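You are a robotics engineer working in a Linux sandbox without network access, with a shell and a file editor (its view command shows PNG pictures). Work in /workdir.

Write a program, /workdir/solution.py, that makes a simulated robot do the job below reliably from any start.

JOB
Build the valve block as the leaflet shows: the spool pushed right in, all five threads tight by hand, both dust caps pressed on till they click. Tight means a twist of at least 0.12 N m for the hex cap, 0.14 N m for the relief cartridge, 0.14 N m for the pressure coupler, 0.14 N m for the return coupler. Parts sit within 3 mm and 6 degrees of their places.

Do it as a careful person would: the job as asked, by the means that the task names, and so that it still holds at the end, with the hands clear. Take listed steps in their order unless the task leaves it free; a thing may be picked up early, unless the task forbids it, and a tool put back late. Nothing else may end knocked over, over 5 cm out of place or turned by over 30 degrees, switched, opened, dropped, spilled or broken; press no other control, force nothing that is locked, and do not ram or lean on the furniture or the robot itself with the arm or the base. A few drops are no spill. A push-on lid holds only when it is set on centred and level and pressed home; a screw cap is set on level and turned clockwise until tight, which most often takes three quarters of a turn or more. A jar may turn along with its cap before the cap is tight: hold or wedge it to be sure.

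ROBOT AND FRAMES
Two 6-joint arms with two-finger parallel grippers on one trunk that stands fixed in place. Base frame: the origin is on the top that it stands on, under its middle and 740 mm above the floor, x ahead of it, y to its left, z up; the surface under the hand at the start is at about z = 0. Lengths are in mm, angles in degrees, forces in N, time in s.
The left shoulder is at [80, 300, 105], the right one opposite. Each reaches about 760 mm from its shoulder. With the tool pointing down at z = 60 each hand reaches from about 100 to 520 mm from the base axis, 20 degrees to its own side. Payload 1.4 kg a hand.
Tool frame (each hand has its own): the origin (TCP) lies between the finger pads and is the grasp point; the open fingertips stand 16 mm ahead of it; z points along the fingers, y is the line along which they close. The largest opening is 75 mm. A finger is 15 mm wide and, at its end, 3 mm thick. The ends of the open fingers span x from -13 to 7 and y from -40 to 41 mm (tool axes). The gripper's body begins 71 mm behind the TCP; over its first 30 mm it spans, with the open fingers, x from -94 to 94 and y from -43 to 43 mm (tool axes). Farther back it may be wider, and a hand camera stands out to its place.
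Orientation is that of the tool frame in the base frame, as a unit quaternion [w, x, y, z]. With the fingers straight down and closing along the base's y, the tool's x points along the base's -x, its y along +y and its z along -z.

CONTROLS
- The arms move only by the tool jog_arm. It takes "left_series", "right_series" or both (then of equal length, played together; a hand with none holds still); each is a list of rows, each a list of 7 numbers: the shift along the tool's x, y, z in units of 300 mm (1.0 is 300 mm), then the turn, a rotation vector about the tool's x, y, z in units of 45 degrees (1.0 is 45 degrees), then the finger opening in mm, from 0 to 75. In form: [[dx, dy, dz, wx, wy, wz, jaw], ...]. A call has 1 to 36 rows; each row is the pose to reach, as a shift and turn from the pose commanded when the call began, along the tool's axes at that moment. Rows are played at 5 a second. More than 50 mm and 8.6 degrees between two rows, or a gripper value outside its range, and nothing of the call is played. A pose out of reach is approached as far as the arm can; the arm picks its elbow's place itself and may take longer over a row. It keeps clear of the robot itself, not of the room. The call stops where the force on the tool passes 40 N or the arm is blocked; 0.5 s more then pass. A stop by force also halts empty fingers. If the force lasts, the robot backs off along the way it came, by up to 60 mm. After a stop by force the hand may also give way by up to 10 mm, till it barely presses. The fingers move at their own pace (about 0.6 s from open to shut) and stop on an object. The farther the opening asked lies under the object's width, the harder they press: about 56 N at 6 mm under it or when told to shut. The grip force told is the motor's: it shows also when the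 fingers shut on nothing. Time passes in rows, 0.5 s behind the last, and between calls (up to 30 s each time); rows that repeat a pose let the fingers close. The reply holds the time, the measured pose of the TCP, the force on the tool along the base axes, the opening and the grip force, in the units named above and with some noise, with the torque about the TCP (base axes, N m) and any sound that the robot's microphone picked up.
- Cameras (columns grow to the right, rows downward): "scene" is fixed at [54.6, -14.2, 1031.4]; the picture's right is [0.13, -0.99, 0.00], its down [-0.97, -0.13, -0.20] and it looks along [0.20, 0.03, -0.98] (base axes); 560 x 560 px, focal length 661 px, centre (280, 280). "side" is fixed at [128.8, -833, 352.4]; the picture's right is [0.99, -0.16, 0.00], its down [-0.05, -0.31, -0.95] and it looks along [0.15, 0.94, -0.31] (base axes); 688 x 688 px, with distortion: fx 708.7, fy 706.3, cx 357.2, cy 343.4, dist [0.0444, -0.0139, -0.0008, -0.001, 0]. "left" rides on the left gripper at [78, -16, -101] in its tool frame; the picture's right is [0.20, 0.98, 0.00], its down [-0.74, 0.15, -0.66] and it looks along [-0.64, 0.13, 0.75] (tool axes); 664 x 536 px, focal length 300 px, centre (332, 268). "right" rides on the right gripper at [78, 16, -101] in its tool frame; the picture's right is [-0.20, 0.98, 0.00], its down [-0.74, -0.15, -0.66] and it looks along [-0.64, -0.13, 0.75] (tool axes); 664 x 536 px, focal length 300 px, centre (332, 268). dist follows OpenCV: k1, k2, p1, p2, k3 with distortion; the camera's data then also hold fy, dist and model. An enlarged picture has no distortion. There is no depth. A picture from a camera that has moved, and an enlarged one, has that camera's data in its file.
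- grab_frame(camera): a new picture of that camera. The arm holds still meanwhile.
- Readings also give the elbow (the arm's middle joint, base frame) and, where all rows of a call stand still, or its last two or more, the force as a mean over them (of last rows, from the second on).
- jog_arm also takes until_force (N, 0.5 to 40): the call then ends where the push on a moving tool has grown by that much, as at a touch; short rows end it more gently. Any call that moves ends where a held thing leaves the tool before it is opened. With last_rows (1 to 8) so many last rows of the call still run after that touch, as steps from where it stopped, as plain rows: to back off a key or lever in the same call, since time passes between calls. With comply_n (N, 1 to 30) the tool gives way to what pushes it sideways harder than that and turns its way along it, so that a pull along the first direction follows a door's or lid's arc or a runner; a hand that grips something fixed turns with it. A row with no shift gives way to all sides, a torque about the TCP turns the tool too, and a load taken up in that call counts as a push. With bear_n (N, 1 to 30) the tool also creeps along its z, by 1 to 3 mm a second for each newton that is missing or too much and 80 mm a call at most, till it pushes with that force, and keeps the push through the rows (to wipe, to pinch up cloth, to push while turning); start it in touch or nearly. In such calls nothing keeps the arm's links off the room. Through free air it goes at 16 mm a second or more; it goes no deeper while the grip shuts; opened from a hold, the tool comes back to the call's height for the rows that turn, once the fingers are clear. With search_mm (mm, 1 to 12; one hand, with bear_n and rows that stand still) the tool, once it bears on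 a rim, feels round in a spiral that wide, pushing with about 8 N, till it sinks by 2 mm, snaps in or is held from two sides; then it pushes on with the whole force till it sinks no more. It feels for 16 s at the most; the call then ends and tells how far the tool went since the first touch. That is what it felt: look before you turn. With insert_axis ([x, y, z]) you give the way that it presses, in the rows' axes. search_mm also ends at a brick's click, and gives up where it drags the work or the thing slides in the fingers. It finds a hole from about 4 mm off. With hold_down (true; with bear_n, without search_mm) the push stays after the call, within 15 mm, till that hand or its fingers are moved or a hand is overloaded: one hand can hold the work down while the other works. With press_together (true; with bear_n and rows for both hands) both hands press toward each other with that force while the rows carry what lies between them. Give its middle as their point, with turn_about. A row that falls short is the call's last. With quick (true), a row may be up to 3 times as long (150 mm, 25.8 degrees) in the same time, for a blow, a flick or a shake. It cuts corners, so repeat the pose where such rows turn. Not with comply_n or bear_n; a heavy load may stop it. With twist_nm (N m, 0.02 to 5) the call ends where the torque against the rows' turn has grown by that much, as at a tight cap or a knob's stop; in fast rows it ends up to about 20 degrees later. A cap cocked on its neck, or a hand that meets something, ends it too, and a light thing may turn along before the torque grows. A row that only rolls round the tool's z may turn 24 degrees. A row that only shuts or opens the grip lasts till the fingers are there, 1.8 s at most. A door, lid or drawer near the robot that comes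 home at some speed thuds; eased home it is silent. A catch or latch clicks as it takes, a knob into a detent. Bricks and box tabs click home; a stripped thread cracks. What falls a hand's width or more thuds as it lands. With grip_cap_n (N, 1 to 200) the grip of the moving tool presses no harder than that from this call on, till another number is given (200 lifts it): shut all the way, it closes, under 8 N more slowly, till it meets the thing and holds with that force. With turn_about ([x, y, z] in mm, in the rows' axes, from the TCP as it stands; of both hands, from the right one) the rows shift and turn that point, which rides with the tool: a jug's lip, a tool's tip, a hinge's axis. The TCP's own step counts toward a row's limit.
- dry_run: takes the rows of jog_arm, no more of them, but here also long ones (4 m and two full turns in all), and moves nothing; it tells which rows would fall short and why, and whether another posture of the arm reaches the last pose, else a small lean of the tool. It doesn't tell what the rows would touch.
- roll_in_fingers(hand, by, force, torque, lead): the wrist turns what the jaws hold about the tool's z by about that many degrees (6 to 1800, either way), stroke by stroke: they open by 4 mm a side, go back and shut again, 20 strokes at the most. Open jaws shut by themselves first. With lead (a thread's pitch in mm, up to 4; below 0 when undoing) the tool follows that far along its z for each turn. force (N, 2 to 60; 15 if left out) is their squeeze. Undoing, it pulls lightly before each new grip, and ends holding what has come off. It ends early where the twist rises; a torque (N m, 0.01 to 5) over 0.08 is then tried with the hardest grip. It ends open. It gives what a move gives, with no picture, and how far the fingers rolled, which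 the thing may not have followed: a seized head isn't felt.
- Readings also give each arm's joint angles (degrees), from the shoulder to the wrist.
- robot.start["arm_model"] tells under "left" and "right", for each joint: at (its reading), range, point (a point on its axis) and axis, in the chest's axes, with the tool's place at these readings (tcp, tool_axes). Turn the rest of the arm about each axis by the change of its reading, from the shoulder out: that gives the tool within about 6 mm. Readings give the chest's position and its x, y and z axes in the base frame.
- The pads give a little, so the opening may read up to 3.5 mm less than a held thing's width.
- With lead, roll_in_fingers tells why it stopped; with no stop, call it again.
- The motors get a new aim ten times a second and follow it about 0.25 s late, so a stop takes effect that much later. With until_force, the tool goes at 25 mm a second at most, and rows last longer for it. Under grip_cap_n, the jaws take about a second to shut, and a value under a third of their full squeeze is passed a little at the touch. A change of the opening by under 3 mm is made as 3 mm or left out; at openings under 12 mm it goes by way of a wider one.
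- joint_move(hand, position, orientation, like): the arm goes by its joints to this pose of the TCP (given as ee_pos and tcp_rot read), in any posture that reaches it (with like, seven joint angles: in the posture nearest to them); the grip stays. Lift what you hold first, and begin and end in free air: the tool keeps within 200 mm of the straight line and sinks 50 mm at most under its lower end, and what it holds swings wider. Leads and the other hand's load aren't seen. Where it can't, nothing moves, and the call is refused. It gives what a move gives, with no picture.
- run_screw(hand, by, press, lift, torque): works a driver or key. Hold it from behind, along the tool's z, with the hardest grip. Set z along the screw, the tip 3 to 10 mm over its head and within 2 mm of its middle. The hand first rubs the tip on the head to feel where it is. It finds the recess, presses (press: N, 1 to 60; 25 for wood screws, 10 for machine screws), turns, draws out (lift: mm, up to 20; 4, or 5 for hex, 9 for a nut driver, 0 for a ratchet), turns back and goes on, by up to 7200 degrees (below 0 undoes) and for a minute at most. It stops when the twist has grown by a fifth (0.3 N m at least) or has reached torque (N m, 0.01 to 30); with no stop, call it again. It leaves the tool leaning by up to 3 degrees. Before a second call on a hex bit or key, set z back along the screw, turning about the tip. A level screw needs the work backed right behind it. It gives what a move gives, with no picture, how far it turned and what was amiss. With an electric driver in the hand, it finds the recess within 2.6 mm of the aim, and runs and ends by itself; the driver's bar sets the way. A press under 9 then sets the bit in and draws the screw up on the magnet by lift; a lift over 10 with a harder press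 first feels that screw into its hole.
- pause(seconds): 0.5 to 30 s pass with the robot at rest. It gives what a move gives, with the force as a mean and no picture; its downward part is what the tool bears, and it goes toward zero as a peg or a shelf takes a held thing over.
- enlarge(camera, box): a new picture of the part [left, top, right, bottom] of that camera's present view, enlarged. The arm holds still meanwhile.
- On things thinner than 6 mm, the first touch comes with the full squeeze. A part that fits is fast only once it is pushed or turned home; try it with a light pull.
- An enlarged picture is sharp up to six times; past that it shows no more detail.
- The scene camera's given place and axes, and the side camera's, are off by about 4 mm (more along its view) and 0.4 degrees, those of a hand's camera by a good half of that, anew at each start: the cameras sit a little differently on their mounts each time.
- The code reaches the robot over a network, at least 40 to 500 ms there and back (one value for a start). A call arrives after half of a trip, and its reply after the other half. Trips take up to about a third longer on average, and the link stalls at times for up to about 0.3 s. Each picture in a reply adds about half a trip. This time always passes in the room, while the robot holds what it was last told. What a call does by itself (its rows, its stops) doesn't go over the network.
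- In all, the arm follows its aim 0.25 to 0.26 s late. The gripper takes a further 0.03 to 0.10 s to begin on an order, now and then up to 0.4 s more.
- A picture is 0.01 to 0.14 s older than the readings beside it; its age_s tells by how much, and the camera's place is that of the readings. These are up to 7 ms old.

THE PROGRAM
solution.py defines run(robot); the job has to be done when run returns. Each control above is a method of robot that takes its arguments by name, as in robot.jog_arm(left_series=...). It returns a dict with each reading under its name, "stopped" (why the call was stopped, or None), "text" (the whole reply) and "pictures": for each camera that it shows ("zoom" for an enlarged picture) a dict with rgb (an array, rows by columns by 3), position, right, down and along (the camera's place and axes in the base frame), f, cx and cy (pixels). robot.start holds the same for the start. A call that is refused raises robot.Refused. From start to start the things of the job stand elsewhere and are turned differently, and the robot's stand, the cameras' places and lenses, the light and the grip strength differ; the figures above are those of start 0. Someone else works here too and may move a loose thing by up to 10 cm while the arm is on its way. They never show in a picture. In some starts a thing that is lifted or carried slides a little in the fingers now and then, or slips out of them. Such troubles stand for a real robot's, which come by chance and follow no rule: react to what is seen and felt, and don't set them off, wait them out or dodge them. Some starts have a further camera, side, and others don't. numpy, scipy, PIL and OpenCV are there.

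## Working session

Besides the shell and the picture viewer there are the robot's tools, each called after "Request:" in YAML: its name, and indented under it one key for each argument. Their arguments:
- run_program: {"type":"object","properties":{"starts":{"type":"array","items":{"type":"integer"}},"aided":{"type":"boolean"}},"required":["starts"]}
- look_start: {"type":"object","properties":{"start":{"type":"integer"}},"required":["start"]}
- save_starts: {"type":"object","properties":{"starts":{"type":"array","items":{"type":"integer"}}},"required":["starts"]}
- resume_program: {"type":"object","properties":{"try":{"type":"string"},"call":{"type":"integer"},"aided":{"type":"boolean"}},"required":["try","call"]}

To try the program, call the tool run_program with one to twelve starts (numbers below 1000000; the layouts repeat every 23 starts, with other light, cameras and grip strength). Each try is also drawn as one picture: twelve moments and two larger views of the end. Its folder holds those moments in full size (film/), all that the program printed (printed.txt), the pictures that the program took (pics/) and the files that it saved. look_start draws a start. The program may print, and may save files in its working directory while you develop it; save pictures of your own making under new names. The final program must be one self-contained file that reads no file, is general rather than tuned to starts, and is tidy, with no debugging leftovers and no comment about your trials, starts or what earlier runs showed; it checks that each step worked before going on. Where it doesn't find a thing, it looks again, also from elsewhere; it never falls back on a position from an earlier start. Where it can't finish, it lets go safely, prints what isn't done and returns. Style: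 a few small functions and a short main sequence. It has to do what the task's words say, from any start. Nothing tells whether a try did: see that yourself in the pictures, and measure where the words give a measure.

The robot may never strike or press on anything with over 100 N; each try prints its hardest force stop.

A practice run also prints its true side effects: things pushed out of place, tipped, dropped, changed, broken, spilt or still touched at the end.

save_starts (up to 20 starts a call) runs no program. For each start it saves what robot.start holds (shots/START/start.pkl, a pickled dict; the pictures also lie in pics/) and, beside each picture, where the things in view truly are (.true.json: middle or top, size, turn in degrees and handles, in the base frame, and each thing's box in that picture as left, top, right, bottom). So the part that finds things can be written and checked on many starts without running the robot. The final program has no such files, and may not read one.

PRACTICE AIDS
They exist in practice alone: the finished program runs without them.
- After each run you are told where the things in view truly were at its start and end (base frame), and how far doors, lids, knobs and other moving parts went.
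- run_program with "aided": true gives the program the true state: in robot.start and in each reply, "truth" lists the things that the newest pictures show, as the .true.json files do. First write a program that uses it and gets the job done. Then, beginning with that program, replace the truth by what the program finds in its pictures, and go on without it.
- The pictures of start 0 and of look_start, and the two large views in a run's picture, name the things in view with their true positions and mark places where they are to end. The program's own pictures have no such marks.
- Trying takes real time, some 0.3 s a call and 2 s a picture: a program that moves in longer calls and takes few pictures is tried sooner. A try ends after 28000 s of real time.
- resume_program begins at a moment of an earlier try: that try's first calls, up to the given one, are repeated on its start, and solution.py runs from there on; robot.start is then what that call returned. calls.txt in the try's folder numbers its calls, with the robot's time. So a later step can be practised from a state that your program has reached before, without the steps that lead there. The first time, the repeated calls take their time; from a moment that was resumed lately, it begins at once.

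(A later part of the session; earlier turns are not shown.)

```bash
cd /workdir; grep -l spot_block tmp/*.py; grep -h "spot_block" tmp/*.py | cut -c1-220; grep -h -o "heard[^']*\|stopped:[^']*" runs/01[012]*/log.txt | cut -c1-160 | sort | uniq -c | sort -rn | head; head -c 700 runs/012_start16/calls.txt; python3 - <<'E'
import pickle
s=pickle.load(open('/workdir/shots/0/start.pkl','rb'));print([k for k in s]);print(s['text'][-300:])
E
tmp/L 012_start16 | tail -28
```

```text
tmp/t1.py
        p=Picture(l['p']);sc,b=spot_block(p,B,130,range(-8,9,4))
        sc,b=spot_block(Picture(d['pictures'][c]),pose((300,0,0)),500,range(0,360,6))
     12 stopped: None
      7 stopped: None ((-52.0, -28.0, 62.0), 0, -130.0)
      3 stopped: None ((-30.0, 29.0, 72.0), 0, 70.0)
      1 stopped: None ((-30.0, 29.0, 72.0), 0, 85.0)
      1 stopped: None ((-30.0, 29.0, 72.0), 0, 84.0)
      1 stopped: None ((-30.0, 29.0, 72.0), 0, 80.0)
      1 heard: snap
1 1.3 s joint_move
2 2.1 s joint_move
3 4.1 s jog_arm
4 6.1 s jog_arm
5 8.6 s jog_arm
6 8.7 s enlarge
7 11.7 s jog_arm
8 11.7 s enlarge
9 15.3 s jog_arm
10 15.4 s enlarge
11 17.6 s jog_arm
12 17.7 s enlarge
13 19.9 s jog_arm
14 19.9 s enlarge
15 26.4 s jog_arm
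16 26.5 s enlarge
17 29.4 s jog_arm
18 29.5 s enlarge
19 31.7 s jog_arm
20 31.8 s enlarge
21 35.0 s jog_arm
22 39.2 s jog_arm
23 39.3 s enlarge
24 42.0 s jog_arm
25 42.1 s enlarge
26 43.8 s jog_arm
27 43.8 s enlarge
28 47.3 s jog_arm
29 47.4 s enlarge
30 49.5 s jog_arm
31 49.5 s enlarge
32 51.4 s jog_arm
33 51.4 s enlarge
34 54.1 s jog_arm
35 54.1 s enlarge
36 56.2 s jog_arm
37 56.2 s enlarge
38 59.1 s jog_arm
39 59.1 s enlarge
40 64.2['stopped', 'text', 'time', 'left_ee_pos', 'left_tcp_rot', 'left_force', 'left_ft_torque', 'left_opening', 'left_finger_force', 'left_joint angles', 'left_elbow', 'right_ee_pos', 'right_tcp_rot', 'right_force', 'right_ft_torque', 'right_opening', 'right_finger_force', 'right_joint angles', 'right_elbow', 'chest position', 'chest axes', 'pictures', 'arm_model']
t_force: [-0.4, 0.6, 0.4]
right_ft_torque: [-0.02, 0.0, 0.03]
right_opening: 75.0
right_finger_force: 0.1
right_joint angles: [0.4, 26.3, 0.0, 73.4, 82.1, 89.7, 0.6]
right_elbow: [197.1, -299.0, 341.9]
chest position: [-0.0, 0.0, 105.1]
chest axes: [[1.0, 0.0, 0.0], [0.0, 1.0, 0.0], [0.0, 0.0, 1.0]]
313.5 t 5 119.8 -4.3 0.45 0.06 21.4 None
331.6 t 6 119.5 -4.8 0.56 0.03 21.4 None
349.6 t 7 119.9 -5.3 0.34 0.1 21.4 None
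367.2 t 8 119.4 -5.8 0.75 0.08 21.4 None
384.3 t 9 119.8 -6.3 0.54 0.06 21.4 None
403.1 t 10 119.9 -6.8 0.45 0.03 21.4 None
422.4 t 11 99.6 -7.3 -0.1 0.01 21.4 the left arm was stopped: None
431.7 t 12 1.6 -7.7 -0.1 -0.01 23.8 the left arm was stopped: None
440.2 t 13 1.2 -7.7 -0.1 -0.03 23.1 the left arm was stopped: None
448.1 t 14 0.6 -7.7 0.01 0.0 22.5 the left arm was stopped: None
456.3 t 15 -0.5 -7.7 0.09 0.05 21.8 the left arm was stopped: None
466.0 t 16 4.9 -7.7 0.1 0.02 22.2 the left arm was stopped: None
474.2 t 17 0.2 -7.7 -0.01 -0.03 21.4 the left arm was stopped: None
482.2 t 18 0.5 -7.7 0.0 0.02 21.4 the left arm was stopped: None
490.5 t 19 0.6 -7.7 -0.0 0.0 21.4 the left arm was stopped: None
499.8 t 20 0.4 -7.7 -0.11 -0.06 21.4 the left arm was stopped: None
507.4 t 21 -0.1 -7.7 -0.1 -0.06 21.4 the left arm was stopped: None
514.8 twist 0.1 0.3 0.4 -0.0 0.03 -0.01 21.1 54.3 the left arm was stopped: None ((-52.0, -28.0, 62.0), 0, -130.0)
521.6 twist 0.15 0.4 0.5 0.0 0.06 0.04 21.1 54.0 the left arm was stopped: None ((-52.0, -28.0, 62.0), 0, -130.0)
527.1 twist 0.2 0.5 0.6 0.01 0.0 0.0 21.1 53.8 the left arm was stopped: None ((-52.0, -28.0, 62.0), 0, -130.0)
532.9 twist 0.25 0.6 0.7 0.0 0.01 0.04 21.1 54.1 the left arm was stopped: None ((-52.0, -28.0, 62.0), 0, -130.0)
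539.2 twist 0.3 0.7 0.6 -0.0 0.07 0.04 21.1 54.2 the left arm was stopped: None ((-52.0, -28.0, 62.0), 0, -130.0)
546.3 twist 0.4 0.6 0.7 0.0 0.04 0.05 21.1 54.3 the left arm was stopped: None ((-52.0, -28.0, 62.0), 0, -130.0)
557.3 twist 0.6 0.7 1.9 0.09 0.05 0.11 21.2 54.1 the left arm was stopped: None ((-52.0, -28.0, 62.0), 0, -130.0)
570.4 twist 0.9 1.9 27.6 4.09 0.2 0.73 23.9 54.4 None ((-52.0, -28.0, 62.0), 0, -131.0)
583.7 twist 1.3 27.5 57.1 0.66 0.18 0.1 21.3 53.9 None ((-52.0, -28.0, 62.0), 0, -130.0)
597.3 twist 2 57.2 81.8 4.9 0.01 0.9 23.7 53.9 None ((-52.0, -28.0, 62.0), 0, -131.0)
609.4 twist 3 81.5 110.3 1.55 0.28 0.18 22.4 54.3 None ((-52.0, -28.0, 62.0), 0, -130.0)
```

```bash
cd /workdir && ls && ls src tmp | head -100 && wc -l src/*.py && cat build.py && cat src/a_*.py src/b_*.py src/c_*.py
```

```text
__pycache__
blockfit.py
build.py
core.py
dev.py
exp.py
exp2.py
lib.py
pics
runs
shots
solution.py
src
start0
tmp
src:
a_geometry.py
a_things.py
b_picture.py
c_kinematics.py
d_arm.py
e_shapes.py
f_block.py
g_parts.py
h_bench.py
i_plan.py

tmp:
L
a.png
bundle.py
cal.pkl
cal2.pkl
cal3.pkl
fits.pkl
k.py
kinfit.py
m.py
m0.png
m1.png
m2.png
m3.png
mont.py
o.png
o00.png
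o01.png
o02.png
o03.png
o04.png
o05.png
o06.png
o07.png
o08.png
o09.png
o10.png
o11.png
o12.png
o13.png
o14.png
o15.png
o16.png
o17.png
o18.png
o19.png
o20.png
o21.png
o22.png
o23.png
o24.png
o25.png
o26.png
o27.png
o28.png
o29.png
r21_0.png
r21_1.png
r23_0.png
r23_1.png
r25_0.png
r25_1.png
r27_0.png
r27_1.png
r28_0.png
r28_1.png
r7_0.png
r7_1.png
r_a.png
r_f00.png
r_f01.png
r_f02.png
r_f18.png
r_f19.png
r_f20.png
rec.py
rows0.pkl
rows1.pkl
t1.py
v1.py
v2.py
v3.py
v4.py
v5.py
v6.py
w1.py
w10.py
w11.py
w2.py
w3.py
w4.py
w5.py
w6.py
w7.py
w8.py
w9.py
   89 src/a_geometry.py
   12 src/a_things.py
   70 src/b_picture.py
   75 src/c_kinematics.py
  171 src/d_arm.py
  104 src/e_shapes.py
   85 src/f_block.py
  102 src/g_parts.py
  139 src/h_bench.py
   51 src/i_plan.py
  898 total
import glob,sys
order=['a_geometry','a_things','b_picture','c_kinematics','d_arm','e_shapes','f_block','g_parts','h_bench','i_plan','j_job']
import os
s=''.join(open(f'/workdir/src/{n}.py').read() for n in order if os.path.exists(f'/workdir/src/{n}.py'))
open('/workdir/core.py','w').write(s)
import functools
import itertools

import cv2
import numpy as np
from scipy.optimize import least_squares
from scipy.spatial import ConvexHull
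from scipy.spatial.transform import Rotation

X, Y, Z = np.eye(3)
RANDOM = np.random.default_rng(0)


class Setback(Exception):
    """A step did not work out and has to be looked at again."""


# ---------------------------------------------------------------- geometry (mm, degrees)

def pose(shift=(0, 0, 0), turn=(0, 0, 0)):
    """4x4 poses from shifts and rotation vectors; both may be stacks."""
    turn = np.radians(turn)
    angle = np.linalg.norm(turn, axis=-1)[..., None, None] / np.pi
    skew = np.cross(np.eye(3), turn[..., None, :])
    out = np.zeros(np.broadcast_shapes(np.shape(shift), turn.shape)[:-1] + (4, 4))
    out[..., :3, :3] = np.eye(3) + np.sinc(angle) * skew + np.sinc(angle / 2) ** 2 / 2 * skew @ skew
    out[..., :3, 3] = shift
    out[..., 3, 3] = 1
    return out


def spin(axis, angles):
    return pose(turn=np.multiply.outer(angles, axis))


def inv(a):
    return np.linalg.inv(a)


def twist(a):
    """Shift and rotation vector of a pose, or of each in a list."""
    return np.concatenate([a[..., :3, 3], Rotation.from_matrix(a[..., :3, :3]).as_rotvec(degrees=True)], -1)


def carry(a, points):
    """Points (n, 3) given in the frames a, in the frame that a is given in."""
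    return points @ np.swapaxes(a[..., :3, :3], -1, -2) + a[..., None, :3, 3]


def norm(v):
    return np.linalg.norm(v, axis=-1)


def unit(v):
    return v / (norm(v)[..., None] + 1e-9)


def between(a, b, n):
    """n poses on the straight way from a (left out) to b."""
    share = np.arange(1, n + 1)[:, None] / n
    out = pose(turn=share * twist(b @ inv(a))[3:]) @ a
    out[:, :3, 3] = a[:3, 3] + share * (b[:3, 3] - a[:3, 3])
    return out


def align(a, b):
    """The pose a, moved onto b's origin and swung the shortest way onto its z axis."""
    cross = np.cross(a[:3, 2], b[:3, 2])
    swing = unit(cross) * np.degrees(np.arctan2(norm(cross), a[:3, 2] @ b[:3, 2]))
    return pose(b[:3, 3], swing) @ pose(-a[:3, 3]) @ a


def solid(place, size, rounding=0.0):
    """A box about the frame's origin, with its upright edges rounded."""
    return inv(place), np.array(size) / 2, rounding


def distance(points, solids):
    """Signed distance from points (..., 3) to the nearest of the solids."""
    nearest = np.full(points.shape[:-1], 1e3)
    for to_local, half, rounding in solids:
        p = np.abs(points @ to_local[:3, :3].T + to_local[:3, 3]) - half
        x, y, z = p[..., 0] + rounding, p[..., 1] + rounding, p[..., 2]
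        side = np.hypot(np.maximum(x, 0), np.maximum(y, 0)) + np.minimum(np.maximum(x, y), 0) - rounding
        gap = np.hypot(np.maximum(side, 0), np.maximum(z, 0)) + np.minimum(np.maximum(side, z), 0)
        nearest = np.minimum(nearest, gap)
    return nearest


# ---------------------------------------------------------------- the block and its station

# The block's frame: on the bench under its middle, x toward the spool's bore, y toward the ports P and T.
BLOCK = np.array([150.0, 96.0, 60.0])
PORTS = {"CV1": (-52, -28, 8.8), "CV2": (-2, -28, 8.8), "RV": (50, -28, 10.8), "P": (-30, 29, 7.8), "T": (30, 29, 9.8)}
BORE = pose((75, 0, 38), Y * 90)  # the mouth of the spool's bore, z outward
RINGS = {"P": 15.75, "T": 17.75}  # radius of the red and of the blue ring
FIXTURES = [((0, 0), BLOCK), ((0, 0), (184, 130, 8)), ((0, 0), (166, 112, 19)), ((-195, 0), (106, 150, 18)),
            ((-305, 25), (48, 48, 16)), ((247, 50), (176, 56, 18)), ((234, -50), (83, 36, 22))]
LEAN = 25  # the leaflet's lean


# ---------------------------------------------------------------- pictures

class Picture:
    """An image and the camera that took it."""

    def __init__(self, data, camera=None, screens=()):
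        self.rgb, self.screens = data["rgb"].astype(np.float32), screens
        self.size = np.array(self.rgb.shape[1::-1])
        self.focal = np.array([data["f"], data.get("fy", data["f"])])
        self.centre = np.array([data["cx"], data["cy"]]) - 0.5
        self.camera = pose(data["position"]) if camera is None else camera
        if camera is None:
            self.camera[:3, :3] = Rotation.from_matrix(np.c_[data["right"], data["down"], data["along"]]).as_matrix()

    def project(self, points):
        local = (points - self.camera[:3, 3]) @ self.camera[:3, :3]
        return local[..., :2] / np.maximum(local[..., 2:], 1e-3) * self.focal + self.centre

    def shows(self, pixels, border=2):
        return ((pixels > border) & (pixels < self.size - 1 - border)).all(-1)

    def hides(self, points):
        """Which points lie behind one of the screens: convex bodies, given by their planes."""
        eye, hidden = self.camera[:3, 3], np.zeros(len(points), bool)
        for planes in self.screens:
            start, rate = planes[:, :3] @ eye + planes[:, 3] - 0.7, (points - eye) @ planes[:, :3].T
            cross = -start / np.where(rate == 0, 1e-9, rate)
            hidden |= np.where(rate < 0, cross, 0).max(1) < np.where(rate >= 0, cross, 1).min(1)
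        return hidden

    def box(self, point, width):
        """The part of this view that holds so many mm about a point."""
        depth = (point - self.camera[:3, 3]) @ self.camera[:3, 2]
        half = self.size / 2 * np.clip(width * self.focal[1] / max(depth, 1) / self.size[1], 1 / 6, 1)
        middle = np.clip(self.project(point), half, self.size - half)
        return np.clip(np.r_[middle - half, middle + half].round(), 0, np.tile(self.size, 2)).astype(int).tolist()


def sample(image, pixels):
    """Interpolates an image at pixels (..., 2)."""
    flat = np.clip(pixels, -1, 5000).reshape(-1, 2).astype(np.float32)
    rows = np.resize(flat, (len(flat) // 1024 + 1, 1024, 2))
    values = cv2.remap(image, rows, None, cv2.INTER_LINEAR, borderMode=cv2.BORDER_REPLICATE)
    return values.reshape(-1, *image.shape[2:])[:len(flat)].reshape(pixels.shape[:-1] + image.shape[2:])


def blur(image, sigma):
    return cv2.GaussianBlur(image, (0, 0), sigma)


def peak(profiles):
    """Place (between samples) and height of the highest point in each row; height 0 at the row's ends."""
    best = profiles[:, 1:-1].argmax(1) + 1
    before, top, after = (profiles[np.arange(len(best)), best + k] for k in (-1, 0, 1))
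    place = best + np.clip((before - after) / (before - 2 * top + after - 1e-6) / 2, -0.5, 0.5)
    return place, top * (top >= np.maximum(before, after))


def crosswise(picture, points, tangents):
    """Pixels of points on curves, and the unit normals of these curves in the picture."""
    pixels = picture.project(points)
    return pixels, unit(picture.project(points + 0.05 * tangents) - pixels)[..., ::-1] * [-1, 1]


def pull(picture, place, points, normals):
    """How many pixels points of a thing move along their normals for each twist of its frame."""
    moved = picture.project(carry(place @ pose(np.eye(6)[:, :3] * 0.01, np.eye(6)[:, 3:] * 0.01), points))
    return ((moved - picture.project(carry(place, points))) * normals).sum(-1).T / 0.01


# ---------------------------------------------------------------- the arm's build

JOINTS = [0, 1, 3, 4, 5, 6]  # places of the six joints among the seven readings
AXES = np.array([Z, Y, Y, Y, X, Z])
LINKS = np.array([[0, 0, 0], [20, 0, 104.8], [0, 0, 264.1], [-60.2, 0, 244.9], [0, 0, 74], [0, 0, 0]])
TOOL = pose((44, 0, 166.25))
MASSES = [(1, 1.5, (0, 0, 132)), (2, 1.0, (-50, 0, 122)), (3, 0.5, (-30, 0, 50)), (5, 1.3, (0, 0, 55))]
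FRICTION = np.array([0.25, 0.55, 0.5, 0.33, 0.33, 0.33])  # degrees by which a joint trails its aim
BACKLASH = np.array([0.17, 0, 0, 0, 0.07, 0.05])
STIFFNESS = np.array([1.4, 1.4, 1.4, 0.17, 0.17, 0.17])  # N m a degree
BODY_CORNERS = np.array(list(itertools.product((-100, 9), (-65, 65), (-200, -56))))
TIP = 16  # the fingertips' lead on the TCP


def chain(q):
    """Frames of the six links and the tool, on the arm's foot, for joint angles (..., 6)."""
    steps = pose(LINKS, AXES * q[..., None])
    frames = list(itertools.accumulate(np.moveaxis(steps, -3, 0), np.matmul))
    return np.stack(frames + [frames[-1] @ TOOL], -3)


def unchain(tool):
    """Joint angles that put the tool at these poses; NaN where it is out of reach."""
    wrist = (tool @ inv(TOOL))[..., :3, 3]
    yaw = np.arctan2(wrist[..., 1], wrist[..., 0])
    r = spin(Z, -np.degrees(yaw)) @ tool
    pitch = np.arctan2(r[..., 0, 2], r[..., 2, 2]) % (2 * np.pi)
    out = norm(wrist[..., :2]) - LINKS[1, 0] - LINKS[4, 2] * np.sin(pitch)
    up = wrist[..., 2] - LINKS[1, 2] - LINKS[4, 2] * np.cos(pitch)
    upper, fore = norm(LINKS[2:4])
    cosine = (out ** 2 + up ** 2 - upper ** 2 - fore ** 2) / (2 * upper * fore)
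    bend = np.arccos(np.where(np.abs(cosine) < 0.995, cosine, np.nan))
    shoulder = np.arctan2(out, up) - np.arctan2(fore * np.sin(bend), upper + fore * np.cos(bend))
    elbow = bend - np.arctan2(LINKS[3, 0], LINKS[3, 2])
    sway, roll = -np.arcsin(np.clip(r[..., 1, 2], -1, 1)), np.arctan2(r[..., 1, 0], r[..., 1, 1])
    return np.degrees(np.stack([yaw, shoulder, elbow, pitch - shoulder - elbow, sway, roll], -1))


def leverage(frames, point):
    """Axes of the joints, and how far a point on the tool moves for a radian of each."""
    axes = (frames[..., :6, :3, :3] @ AXES[..., None])[..., 0]
    return axes, np.cross(axes, point[..., None, :] - frames[..., :6, :3, 3])


def own_weight(q):
    """Torque of the arm's weight on each joint, N m."""
    frames, torque = chain(q), 0
    for link, mass, middle in MASSES:
        moves = leverage(frames, carry(frames[..., link, :, :], np.array([middle]))[..., 0, :])[1]
        torque = torque - 0.00981 * mass * moves[..., 2] * (np.arange(6) <= link)
    return torque


def finger_outline(opening):
    """Points on the surface of both fingers, in the tool's frame."""
    # per station along the finger: z, heel's x, thickness
    stations = [(16, -6, 2), (12, -9, 4), (6, -14, 5), (0, -19, 6.5), (-8, -26, 8), (-18, -38, 11),
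                (-30, -56, 15), (-42, -74, 19), (-55, -98, 22)]
    points = [(x, side * (opening / 2 + y), z) for z, heel, thick in stations for side in (-1, 1)
              for x, y in ((6.5, 0), (6.5, thick), (heel / 2 + 3, thick), (heel, 0), (heel, thick * 0.6))]
    return np.array(points)


def body_balls(side):
    """Balls (link, middle, radius) that cover the arm behind the fingers; link 6 is the tool."""
    balls = [(6, (x, y, -73), 17) for x in (-88, -60, -30, -2) for y in (-40, -14, 14, 40)]
    balls += [(6, (-44, 0, z), 33) for z in (-105, -135, -165)]
    balls += [(6, (88, side * 18, -112), 18), (6, (50, side * 12, -118), 9), (6, (15, side * 7, -121), 9)]
    balls += [(3, (-70, 0, 72), 42), (3, (-40, 0, 72), 38), (3, (0, 0, 35), 38)]
    balls += [(2, (-60, 0, z), 38) for z in (245, 195, 145, 95, 45)]
    balls += [(1, (0, 0, z), 42) for z in (264, 210, 160, 110, 60)]
    balls += [(0, (20, 0, 105), 42), (0, (0, 0, 65), 42), (0, (0, 0, 25), 44)]
    return [np.array(column) for column in zip(*balls)]
```

```bash
cd /workdir && cat src/d_*.py src/e_*.py src/f_*.py
```

```text
# ---------------------------------------------------------------- one arm

# What a calibration finds: joint offsets, sag per N m, the foot's pose and the camera's seat.
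ERROR_MEAN = np.r_[np.zeros(6), 0, 0.04, 0.08, 0.2, 0.6, 0, 0, 0, 0, 0, -0.4, 0, np.zeros(6)]
ERROR_SPREAD = np.r_[[2.5] * 6, 1e-3, 0.03, 0.08, 0.2, 0.5, 1e-3, 20, 20, 20, 0.6, 0.6, 1e-3, [2.5] * 3, [0.25] * 3]


class Arm:
    """Moves one arm by its calibrated model, and keeps track of what it was last told."""

    def __init__(self, robot, name):
        self.robot, self.name = robot, name
        self.side = 1 if name == "right" else -1
        self.signs = np.array([self.side, 1, 1, 1, self.side, self.side])
        model = robot.start["arm_model"][name]
        self.foot = pose(model["point"][0] * (X + Y))
        self.limits = np.sort([self.angles(ends) for ends in np.transpose(model["range"])], 0)
        self.balls = body_balls(self.side)
        self.prior = np.array([ERROR_MEAN, ERROR_SPREAD])
        self.errors, self.fix, self.sightings = ERROR_MEAN, np.eye(4), []
        self.opening, self.load, self.joints = 75.0, None, self.angles(model["at"])
        self.read(robot.start)
        self.home = self.q
        self.mount = inv(self.read_pose(self.q)) @ Picture(robot.start["pictures"][name]).camera
        self.resync()

    def angles(self, readings):
        return (np.array(readings)[JOINTS] - [0, 0, 0, 0, 90, 0]) * self.signs

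    def read_pose(self, q):
        return self.foot @ chain(q)[..., 6, :, :]

    def read(self, reply):
        """Takes in a reply; the TCP's place sharpens the coarser joint readings."""
        self.reply = reply
        q = self.angles(reply[self.name + "_joint angles"])
        frames = self.foot @ chain(q)
        moves = np.radians(leverage(frames, frames[6, :3, 3])[1])
        miss = reply[self.name + "_ee_pos"] - frames[6, :3, 3]
        self.q = q + moves @ np.linalg.solve(moves.T @ moves + 8 * np.eye(3), miss)
        self.joints = np.clip(self.joints, self.q - BACKLASH, self.q + BACKLASH)
        self.width = reply[self.name + "_opening"]

    def resync(self):
        """Tells the arm to stay where it is, so that its aim is known again."""
        self.aim, self.strained = np.clip(self.q, self.limits[0] + 1, self.limits[1] - 1), np.zeros(6)
        tool = self.read_pose(self.aim)
        x, y, z, w = Rotation.from_matrix(tool[:3, :3]).as_quat().tolist()
        self.read(self.robot.joint_move(hand=self.name, position=tool[:3, 3].tolist(), orientation=[w, x, y, z],
                                        like=self.reply[self.name + "_joint angles"]))

    def frames(self, q, errors=None):
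        """Where the links truly are at these readings."""
        errors = self.errors if errors is None else errors
        foot = self.foot @ pose(errors[12:15], errors[15:18])
        return foot @ chain(q + errors[:6] + errors[6:12] * own_weight(q))

    def ball_middles(self, frames):
        links, middles, _ = self.balls
        return carry(frames[..., links, :, :], middles[:, None])[..., 0, :]

    def screens(self):
        """The fingers and the gripper's body, as they stand in the camera's way."""
        fingers = finger_outline(self.width + 1)
        bodies = fingers[fingers[:, 1] > 0], fingers[fingers[:, 1] < 0], BODY_CORNERS
        return [ConvexHull(carry(self.tool(), corners)).equations for corners in bodies]

    def seat(self, errors=None):
        """The camera's pose in the tool's frame."""
        errors = self.errors if errors is None else errors
        return pose(errors[18:21], errors[21:24]) @ self.mount

    def tool(self):
        return self.fix @ self.frames(self.joints)[6]

    def solve(self, tools):
        """Readings at which the tool truly has these poses."""
        foot = self.fix @ self.foot @ pose(self.errors[12:15], self.errors[15:18])
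        q = unchain(inv(foot) @ tools) - self.errors[:6]
        return q - self.errors[6:12] * own_weight(q)

    def learn(self, block, seen, info):
        """Refits the model to one more picture, in which the block at its known place seemed to be at seen."""
        top = pose(BLOCK * Z)
        doubt = inv(info + 1e-3 * np.eye(6)) + np.diag([0.35] * 3 + [0.12] * 3) ** 2
        self.sightings.append((self.joints, inv(seen @ top) @ self.tool() @ self.seat(), np.linalg.cholesky(inv(doubt)).T))
        q, cameras, weights = map(np.array, zip(*self.sightings))

        def misses(errors):
            off = twist(cameras @ inv(self.frames(q, errors)[:, 6] @ self.seat(errors)) @ block @ top)
            off = (weights @ off[..., None]).ravel()
            return np.r_[off / (1 + (off / 3) ** 2) ** 0.25, (errors - self.prior[0]) / self.prior[1]]

        self.errors = least_squares(misses, self.errors, x_scale=self.prior[1], max_nfev=12).x
        self.fix = np.eye(4)

    def leeway(self, q):
        """Degrees to the nearest joint stop; negative out of reach."""
        return np.nan_to_num(np.minimum(q - self.limits[0], self.limits[1] - q).min(-1), nan=-99)

    def send(self, aims, opening=None, **options):
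        """Plays joint aims, one a row."""
        self.opening = self.opening if opening is None else float(np.clip(opening, 0, 75))
        ends = np.vstack([self.aim, aims])
        steps = twist(inv(self.read_pose(ends[:-1])) @ self.read_pose(ends[1:]))
        splits = np.maximum(norm(steps[:, :3]) / 45, norm(steps[:, 3:]) / 8).astype(int) + 1
        aims = np.vstack([np.linspace(a, b, n + 1)[1:] for a, b, n in zip(ends, aims, splits)])
        for first in range(0, len(aims), 36):
            part = aims[first:first + 36]
            steps = inv(self.read_pose(self.aim)) @ self.read_pose(part)
            rows = [[*row, self.opening] for row in (twist(steps) / ([300] * 3 + [45] * 3)).tolist()]
            self.read(self.robot.jog_arm(**{self.name + "_series": rows}, **options))
            self.aim = part[-1]
            if self.reply["stopped"]:
                self.resync()
                raise Setback(f"the {self.name} arm was stopped: {self.reply['stopped']}")

    def follow(self, path, opening=None, push=np.zeros(3), **options):
        """Goes through these postures, aiming ahead of each joint by its friction.

        A push (N) at the TCP takes a further lead, as the joints are springs."""
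        aims, last, lead = [], self.joints, self.aim - self.strained - self.joints
        for q in path:
            lead = np.clip(lead + 4 * (q - last), -FRICTION - BACKLASH, FRICTION + BACKLASH)
            aims.append(q + lead)
            last = q
        frames = self.frames(np.array(path))
        strained = leverage(frames, frames[:, 6, :3, 3])[1] @ push / 1000 / STIFFNESS
        share = np.minimum(np.arange(1, len(path) + 1) / min(len(path), 3), 1)[:, None]
        aims, self.strained = aims + share * strained + (1 - share) * self.strained, strained[-1]
        self.send(aims, opening, **options)

    def glide(self, tool, step=20.0, opening=None):
        """Moves the tool in a straight line, by so many mm a row."""
        now = self.tool()
        way = twist(inv(now) @ tool)
        path = self.solve(between(now, tool, int(max(norm(way[:3]) / step, norm(way[3:]) / 6)) + 1))
        if self.leeway(path).min() < -1:
            raise Setback(f"the {self.name} arm can't follow that line")
        self.follow(path, opening)

    def settle(self, tool, within=0.5, point=np.zeros(3), weights=(1, 1, 0.5)):
        """Creeps up on a pose till a point on the tool is that near to its place."""
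        goal = self.solve(tool)
        for _ in range(8):
            now = self.tool()
            if norm((carry(tool, point[None]) - carry(now, point[None]))[0] * weights) < within:
                return
            axes, moves = leverage(self.frames(self.joints), carry(now, point[None])[0])
            miss, lead = goal - self.joints, self.aim - self.q
            share = np.r_[(carry(tool, point[None]) - carry(now, point[None]))[0], 0]
            wrist = np.where(np.abs(miss[3:]) > 0.25, miss[3:], 0)
            arm = np.linalg.lstsq(np.radians(moves[:3].T), share[:3] - np.radians(wrist @ moves[3:]), rcond=1e-2)[0]
            miss = np.r_[arm, wrist]
            way = np.sign(miss)
            taut = np.maximum(way * lead, 0.8 * FRICTION) + BACKLASH - way * (self.q - self.joints)
            self.send([np.where(np.abs(miss) > 0.035, self.q + miss + way * taut, self.aim)])

    def grip(self, opening, force=200):
        self.send([self.aim], opening, grip_cap_n=force)

    def look(self, point=None, width=None):
        """A picture from the hand; with a point, so many mm about it, enlarged."""
        camera = self.tool() @ self.seat()
        if point is None:
            return Picture(self.robot.grab_frame(camera=self.name)["pictures"][self.name], camera, self.screens())
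        whole = Picture(self.robot.start["pictures"][self.name], camera)
        reply = self.robot.enlarge(camera=self.name, box=whole.box(point, width))
        return Picture(reply["pictures"]["zoom"], camera, self.screens())


# ---------------------------------------------------------------- the parts' shapes

STEEL, BLACK, BRASS, YELLOW, RED, BLUE = range(6)
ROUND, HEX = 0, 1


class Shape:
    """A turned part, standing on its frame's origin as it does in the block."""

    def __init__(self, name, rests, waist, *sections):
        """rests: the tilts at which it can lie. waist: how low the fingertips come on it.

        Sections, from the foot up: length, radius (to the flats), finish, form, bevels below and above."""
        self.name, self.rests, self.waist, rows, z = name, rests, waist, [], 0
        for length, radius, finish, form, below, above in sections:
            ends = (z + 1e-3, radius - below), (z + below + 2e-3, radius), (z + length - above - 1e-3, radius)
            rows += [(*end, finish, form) for end in ends + ((z + length, radius - above),)]
            z += length
        self.z, self.r, self.finish, self.form = np.array(rows).T
        self.length, self.widest = z, (self.r * (1 + 0.155 * self.form)).max()
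        self.girth, self.flats = 2 * self.radius(waist + 5, 30), np.interp(waist + 5, self.z, self.form) > 0.5
        self.hull = self.surface(self.z[:, None], np.arange(0, 360, 30)).reshape(-1, 3)
        self.hull = self.hull[ConvexHull(self.hull).vertices]

    def middle(self, place):
        return place[..., :3, 3] + place[..., :3, 2] * self.length / 2

    def radius(self, z, angle, flats=None):
        """Flats face the frame's y axis."""
        corner = 1 / np.cos(np.radians(angle % 60 - 30)) - 1
        return (np.interp(z, self.z, self.r, -1, -1) if flats is None else flats) * (1 + np.interp(z, self.z, self.form) * corner)

    def surface(self, z, angle, flats=None):
        r = self.radius(z, angle, flats)
        return np.stack([r * np.cos(np.radians(angle)), r * np.sin(np.radians(angle)), z + 0 * r], -1)

    def in_sight(self, points, eye):
        """Which of its points the part doesn't hide itself."""
        rays = points[:, None] + np.geomspace(0.7, 50, 22)[:, None] * unit(eye - points)[:, None]
        angles = np.degrees(np.arctan2(rays[..., 1], rays[..., 0]))
        return (norm(rays[..., :2]) > self.radius(rays[..., 2], angles) - 0.05).all(1)

    def edges(self, eye):
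        """Points and tangents of the rims and outlines that show from there."""
        rims = self.z[np.r_[True, np.hypot(np.diff(self.z), np.diff(self.r)) > 0.3]][:, None]
        angles = np.arange(5, 360, 10)
        points = [self.surface(rims, angles)]
        tangents = [self.surface(rims, angles + 5) - self.surface(rims, angles - 5)]
        z = np.arange(0.6, self.length, 0.8)
        z = z[np.abs(z[:, None] - self.z).min(1) > 0.25]
        hexagon = np.interp(z, self.z, self.form) > 0.5
        touch = np.arccos(np.minimum(self.radius(z[~hexagon], 30) / (norm(eye[:2]) + 1e-6), 1))[:, None] * [-1, 1]
        for heights, angles in (z[~hexagon], np.degrees(np.arctan2(eye[1], eye[0]) + touch)), (z[hexagon], np.arange(6) * 60):
            points.append(self.surface(heights[:, None], angles))
            tangents.append(8 * (self.surface(heights[:, None] + 0.1, angles) - points[-1]))
        points, tangents = (np.vstack([v.reshape(-1, 3) for v in lists]) for lists in (points, tangents))
        shown = self.in_sight(points, eye)
        return points[shown], tangents[shown]

    @functools.cache
    def aspect(self, *sight):
        """How it looks from afar: edges and their tangents, its skin and the finishes there, and points just outside."""
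        view = np.linalg.svd([sight])[2][::-1].T
        points, tangents = self.edges(250 * unit(np.array(sight)) + self.length / 2 * Z)
        apart = np.unique((points @ view[:, :2] / 1.2).round() @ (1000, 1), return_index=True)[1]
        z, r = np.r_[0, self.z, self.length], np.r_[0, self.r, 0]
        way = np.r_[0, np.hypot(np.diff(z), np.diff(r)).cumsum()]
        z, r = (np.interp(np.arange(0.5, way[-1]), way, v)[:, None] for v in (z.clip(self.z[0]), r))
        skin = self.surface(z, np.arange(0, 360, 6), r).reshape(-1, 3)
        skin = skin[np.argsort(-skin @ sight)]
        cells = (skin @ view[:, :2] / 1.6).round().astype(int) + 80
        skin = skin[np.unique(cells @ (1000, 1), return_index=True)[1]]
        mask = np.zeros((160, 160), np.uint8)
        mask[tuple(cells.T)] = 1
        around = (np.argwhere(cv2.dilate(mask, None) > mask) - 80) * 1.6
        around = np.insert(around, 2, (skin @ view[:, 2]).mean(), 1) @ view.T
        return points[apart], tangents[apart], skin, self.finish[np.searchsorted(self.z, skin[:, 2] - 1e-4)].astype(int), around

    def resting(self, tilt, yaw):
        """Its pose on the plane z = 0, with its middle over the origin."""
        place = spin(Z, yaw) @ spin(X, tilt) @ pose(-self.length / 2 * Z)
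        return pose(-carry(place, self.hull)[:, 2].min() * Z) @ place


POPPET = Shape("poppet", (0, 90, 180), 8, (5.8, 7.55, STEEL, ROUND, 3.4, 0), (1, 7.55, BLACK, ROUND, 0, 0),
               (6, 7.55, STEEL, ROUND, 0, 0), (1, 7.55, BLACK, ROUND, 0, 0), (4.2, 7.55, STEEL, ROUND, 0, 0.6))
SPRING = Shape("spring", (0, 90, 30), 6, (0.01, 5, BRASS, ROUND, 0, 0), *[(3, 7, BRASS, ROUND, 0, 0)] * 5,
               (0.01, 5, BRASS, ROUND, 0, 0))
HEX_CAP = Shape("hex cap", (0, 64, 180), 11, (9, 7.4, BLACK, ROUND, 1, 0), (10, 11, BLACK, HEX, 1, 1))
CARTRIDGE = Shape("relief cartridge", (90,), 43, (4, 8.4, STEEL, ROUND, 1, 0), (2.2, 8.9, BLACK, ROUND, 0, 0),
                  (5.8, 8.4, STEEL, ROUND, 0, 0), (8, 9.3, STEEL, ROUND, 0, 0), (14, 13, STEEL, HEX, 1, 0.7),
                  (14, 9, STEEL, ROUND, 0, 0), (10, 9.5, YELLOW, ROUND, 0, 1.5))
PRESSURE = Shape("pressure coupler", (90,), 31.5, (10, 6.4, STEEL, ROUND, 1, 0), (12, 12, STEEL, HEX, 1, 1),
                 (7, 11, STEEL, ROUND, 0, 1), (6, 8, STEEL, ROUND, 0, 0), (2.5, 8, BLACK, ROUND, 0, 0),
                 (6.5, 8, STEEL, ROUND, 0, 1.5))
RETURN = Shape("return coupler", (90,), 40, (10, 8.4, BRASS, ROUND, 1, 0), (12, 13.5, BRASS, HEX, 1.2, 0.6),
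               (17, 12, BRASS, ROUND, 0, 0), (15, 14.4, BRASS, ROUND, 0.6, 0.6), (0.01, 9, BRASS, ROUND, 0, 0))
SPOOL = Shape("spool", (90,), 87, (14, 7, STEEL, ROUND, 1, 0), *[(6, 4.7, STEEL, ROUND, 0, 0), (12, 7, STEEL, ROUND, 0, 0)] * 2,
              (6, 4.7, STEEL, ROUND, 0, 0), (14, 7, STEEL, ROUND, 0, 0), (4, 10, STEEL, ROUND, 0, 0.5),
              (10, 5, STEEL, ROUND, 0, 0), (22, 12, BLACK, ROUND, 2, 2))
RED_CAP = Shape("red dust cap", (0, 90, 180), 7, (0.01, 8.5, RED, ROUND, 0, 0), (18, 11.9, RED, ROUND, 0, 1))
BLUE_CAP = Shape("blue dust cap", (0, 61, 180), 12, (10, 7.5, BLUE, ROUND, 1, 0), (12, 12.9, BLUE, ROUND, 0, 1))


# ---------------------------------------------------------------- seeing the block

def block_edges(eye):
    """Edges on the block that face the eye: points, tangents (brighter on their right), channel, chamfer's foot."""
    edges = []
    angles = np.linspace(0, 2 * np.pi, 40, endpoint=False)
    ring = np.c_[np.cos(angles), np.sin(angles), 0 * angles]
    for x, y, radius in PORTS.values():
        edges.append((ring * radius + (x, y, BLOCK[2]), ring, 0, -0.8 * (ring + Z)))
    for channel, (port, radius) in enumerate(RINGS.items(), 1):
        middle = (*PORTS[port][:2], BLOCK[2])
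        edges += [(ring * (radius + side * 1.25) + middle, -side * ring, channel, 0 * ring) for side in (-1, 1)]
    for out, along in ((X, Y), (-X, Y), (Y, X), (-Y, X)):
        points = (out / 2 + np.linspace(-0.46, 0.46, 40)[:, None] * along + Z) * BLOCK - 0.5 * out
        edges.append((points, np.tile(-out, (40, 1)), 0, np.tile(0.5 * (out - Z), (40, 1))))
    edges = [(points, np.cross(Z, normals), channel, feet) for points, normals, channel, feet in edges]
    if unit(eye - BORE[:3, 3])[0] > 0.6:
        turn = BORE[:3, :3].T
        edges += [(carry(BORE, 8.3 * ring), np.cross(Z, ring) @ turn, 0, -0.8 * (ring + Z) @ turn)] * 2
    points, tangents, channels, feet = zip(*edges)
    return np.vstack(points), np.vstack(tangents), np.repeat(channels, 40), np.vstack(feet)


def block_channels(rgb):
    """Brightness, redness and blueness."""
    return np.stack([rgb.min(-1), rgb[..., 0] - rgb[..., 1], rgb[..., 2] - rgb[..., 0]], -1)


def fit_block(picture, block, spread):
    """Fits the block's pose to a picture, from a guess that is good to about spread (mm, degrees).

    Returns the pose, the information on its twist, and the share of the edges in view that were met."""
    points, tangents, channels, feet = block_edges((inv(block) @ picture.camera)[:3, 3])
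    image = block_channels(blur(picture.rgb, 0.7))
    prior, guess = np.repeat(spread, 3) ** -2.0, block @ pose(BLOCK * Z)
    top, points = guess, points - BLOCK * Z
    scale = picture.focal[0] / norm(top[:3, 3] - picture.camera[:3, 3])
    for reach in np.maximum(np.geomspace(min(2.5 * spread[0], 6) * scale, 0.8 * scale, 7), 2):
        pixels, across = crosswise(picture, carry(top, points), tangents @ top[:3, :3].T)
        steps = np.arange(-reach - 1, reach + 1.1, 0.5)
        values = sample(image, pixels[:, None] + steps[:, None] * across[:, None])[np.arange(len(points)), :, channels]
        place, height = peak(values[:, 2:] - values[:, :-2])
        miss = steps[1] + place / 2
        to_foot = ((picture.project(carry(top, points + feet)) - pixels) * across).sum(1)
        miss = np.where(np.abs(miss - to_foot) < np.abs(miss), miss - to_foot, miss)
        in_view = picture.shows(pixels, reach) & ~picture.hides(carry(top, points))
        slopes, noise, step = pull(picture, top, points, across), max(reach / 6, 0.3), np.zeros(6)
        for _ in range(5):
            weights = in_view * (height > 4) / (noise ** 2 + (miss - slopes @ step) ** 2) / 10
            info = slopes.T * weights @ slopes
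            step = np.linalg.solve(info + np.diag(prior), slopes.T @ (weights * miss) - prior * twist(inv(guess) @ top))
        top = top @ pose(step[:3], step[3:])
    met = in_view & (height > 4) & (np.abs(miss - slopes @ step) < 2 * noise)
    return top @ pose(-BLOCK * Z), info, met.sum() / max(in_view.sum(), 150)


def spot_block(picture, around, span, turns):
    """Searches a square of the bench for the block's top. Returns its match (0 to 1) and pose."""
    cell = 2.0
    axis = np.arange(-span, span + 1, cell)
    grid = np.stack(np.meshgrid(axis, axis, [BLOCK[2]]), -1)[:, :, 0]
    pixels = picture.project(carry(around, grid))
    rgb = sample(blur(picture.rgb, 0.8), pixels)
    plan = block_channels(rgb) / (blur(rgb.mean(-1), 6)[..., None] + 30)
    plan = (plan - blur(plan, 3)) * picture.shows(pixels)[..., None]
    best = (0, around)
    for turn in turns:
        local = carry(spin(Z, -turn), np.stack(np.meshgrid(*[np.arange(-90, 91, cell)] * 2, [0]), -1)[:, :, 0])[..., :2]
        pattern = (np.abs(local) < BLOCK[:2] / 2).all(-1)[..., None] * np.array([0.6, 0.1, -0.1])
        for x, y, radius in PORTS.values():
            pattern[norm(local - (x, y)) < radius, 0] = 0
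        for port, colour in zip(RINGS, ((0.2, 0.9, -0.9), (0.2, -0.1, 0.7))):
            pattern[np.abs(norm(local - PORTS[port][:2]) - RINGS[port]) < 1.5] = colour
        pattern = blur(pattern.astype(np.float32), 0.8)
        pattern -= blur(pattern, 3)
        mask = (np.abs(local) < BLOCK[:2] / 2 + 2).all(-1).astype(np.float32)
        energy = cv2.matchTemplate((blur(plan, 0.6) ** 2).sum(-1), mask, cv2.TM_CCORR) + 1
        pattern *= mask[..., None]
        match = cv2.matchTemplate(blur(plan, 0.6), pattern, cv2.TM_CCORR) / np.sqrt(energy * (pattern ** 2).sum())
        _, score, _, (col, row) = cv2.minMaxLoc(match)
        if score > best[0]:
            best = score, around @ pose((axis[col] + 90, axis[row] + 90, 0), Z * turn)
    return best
```

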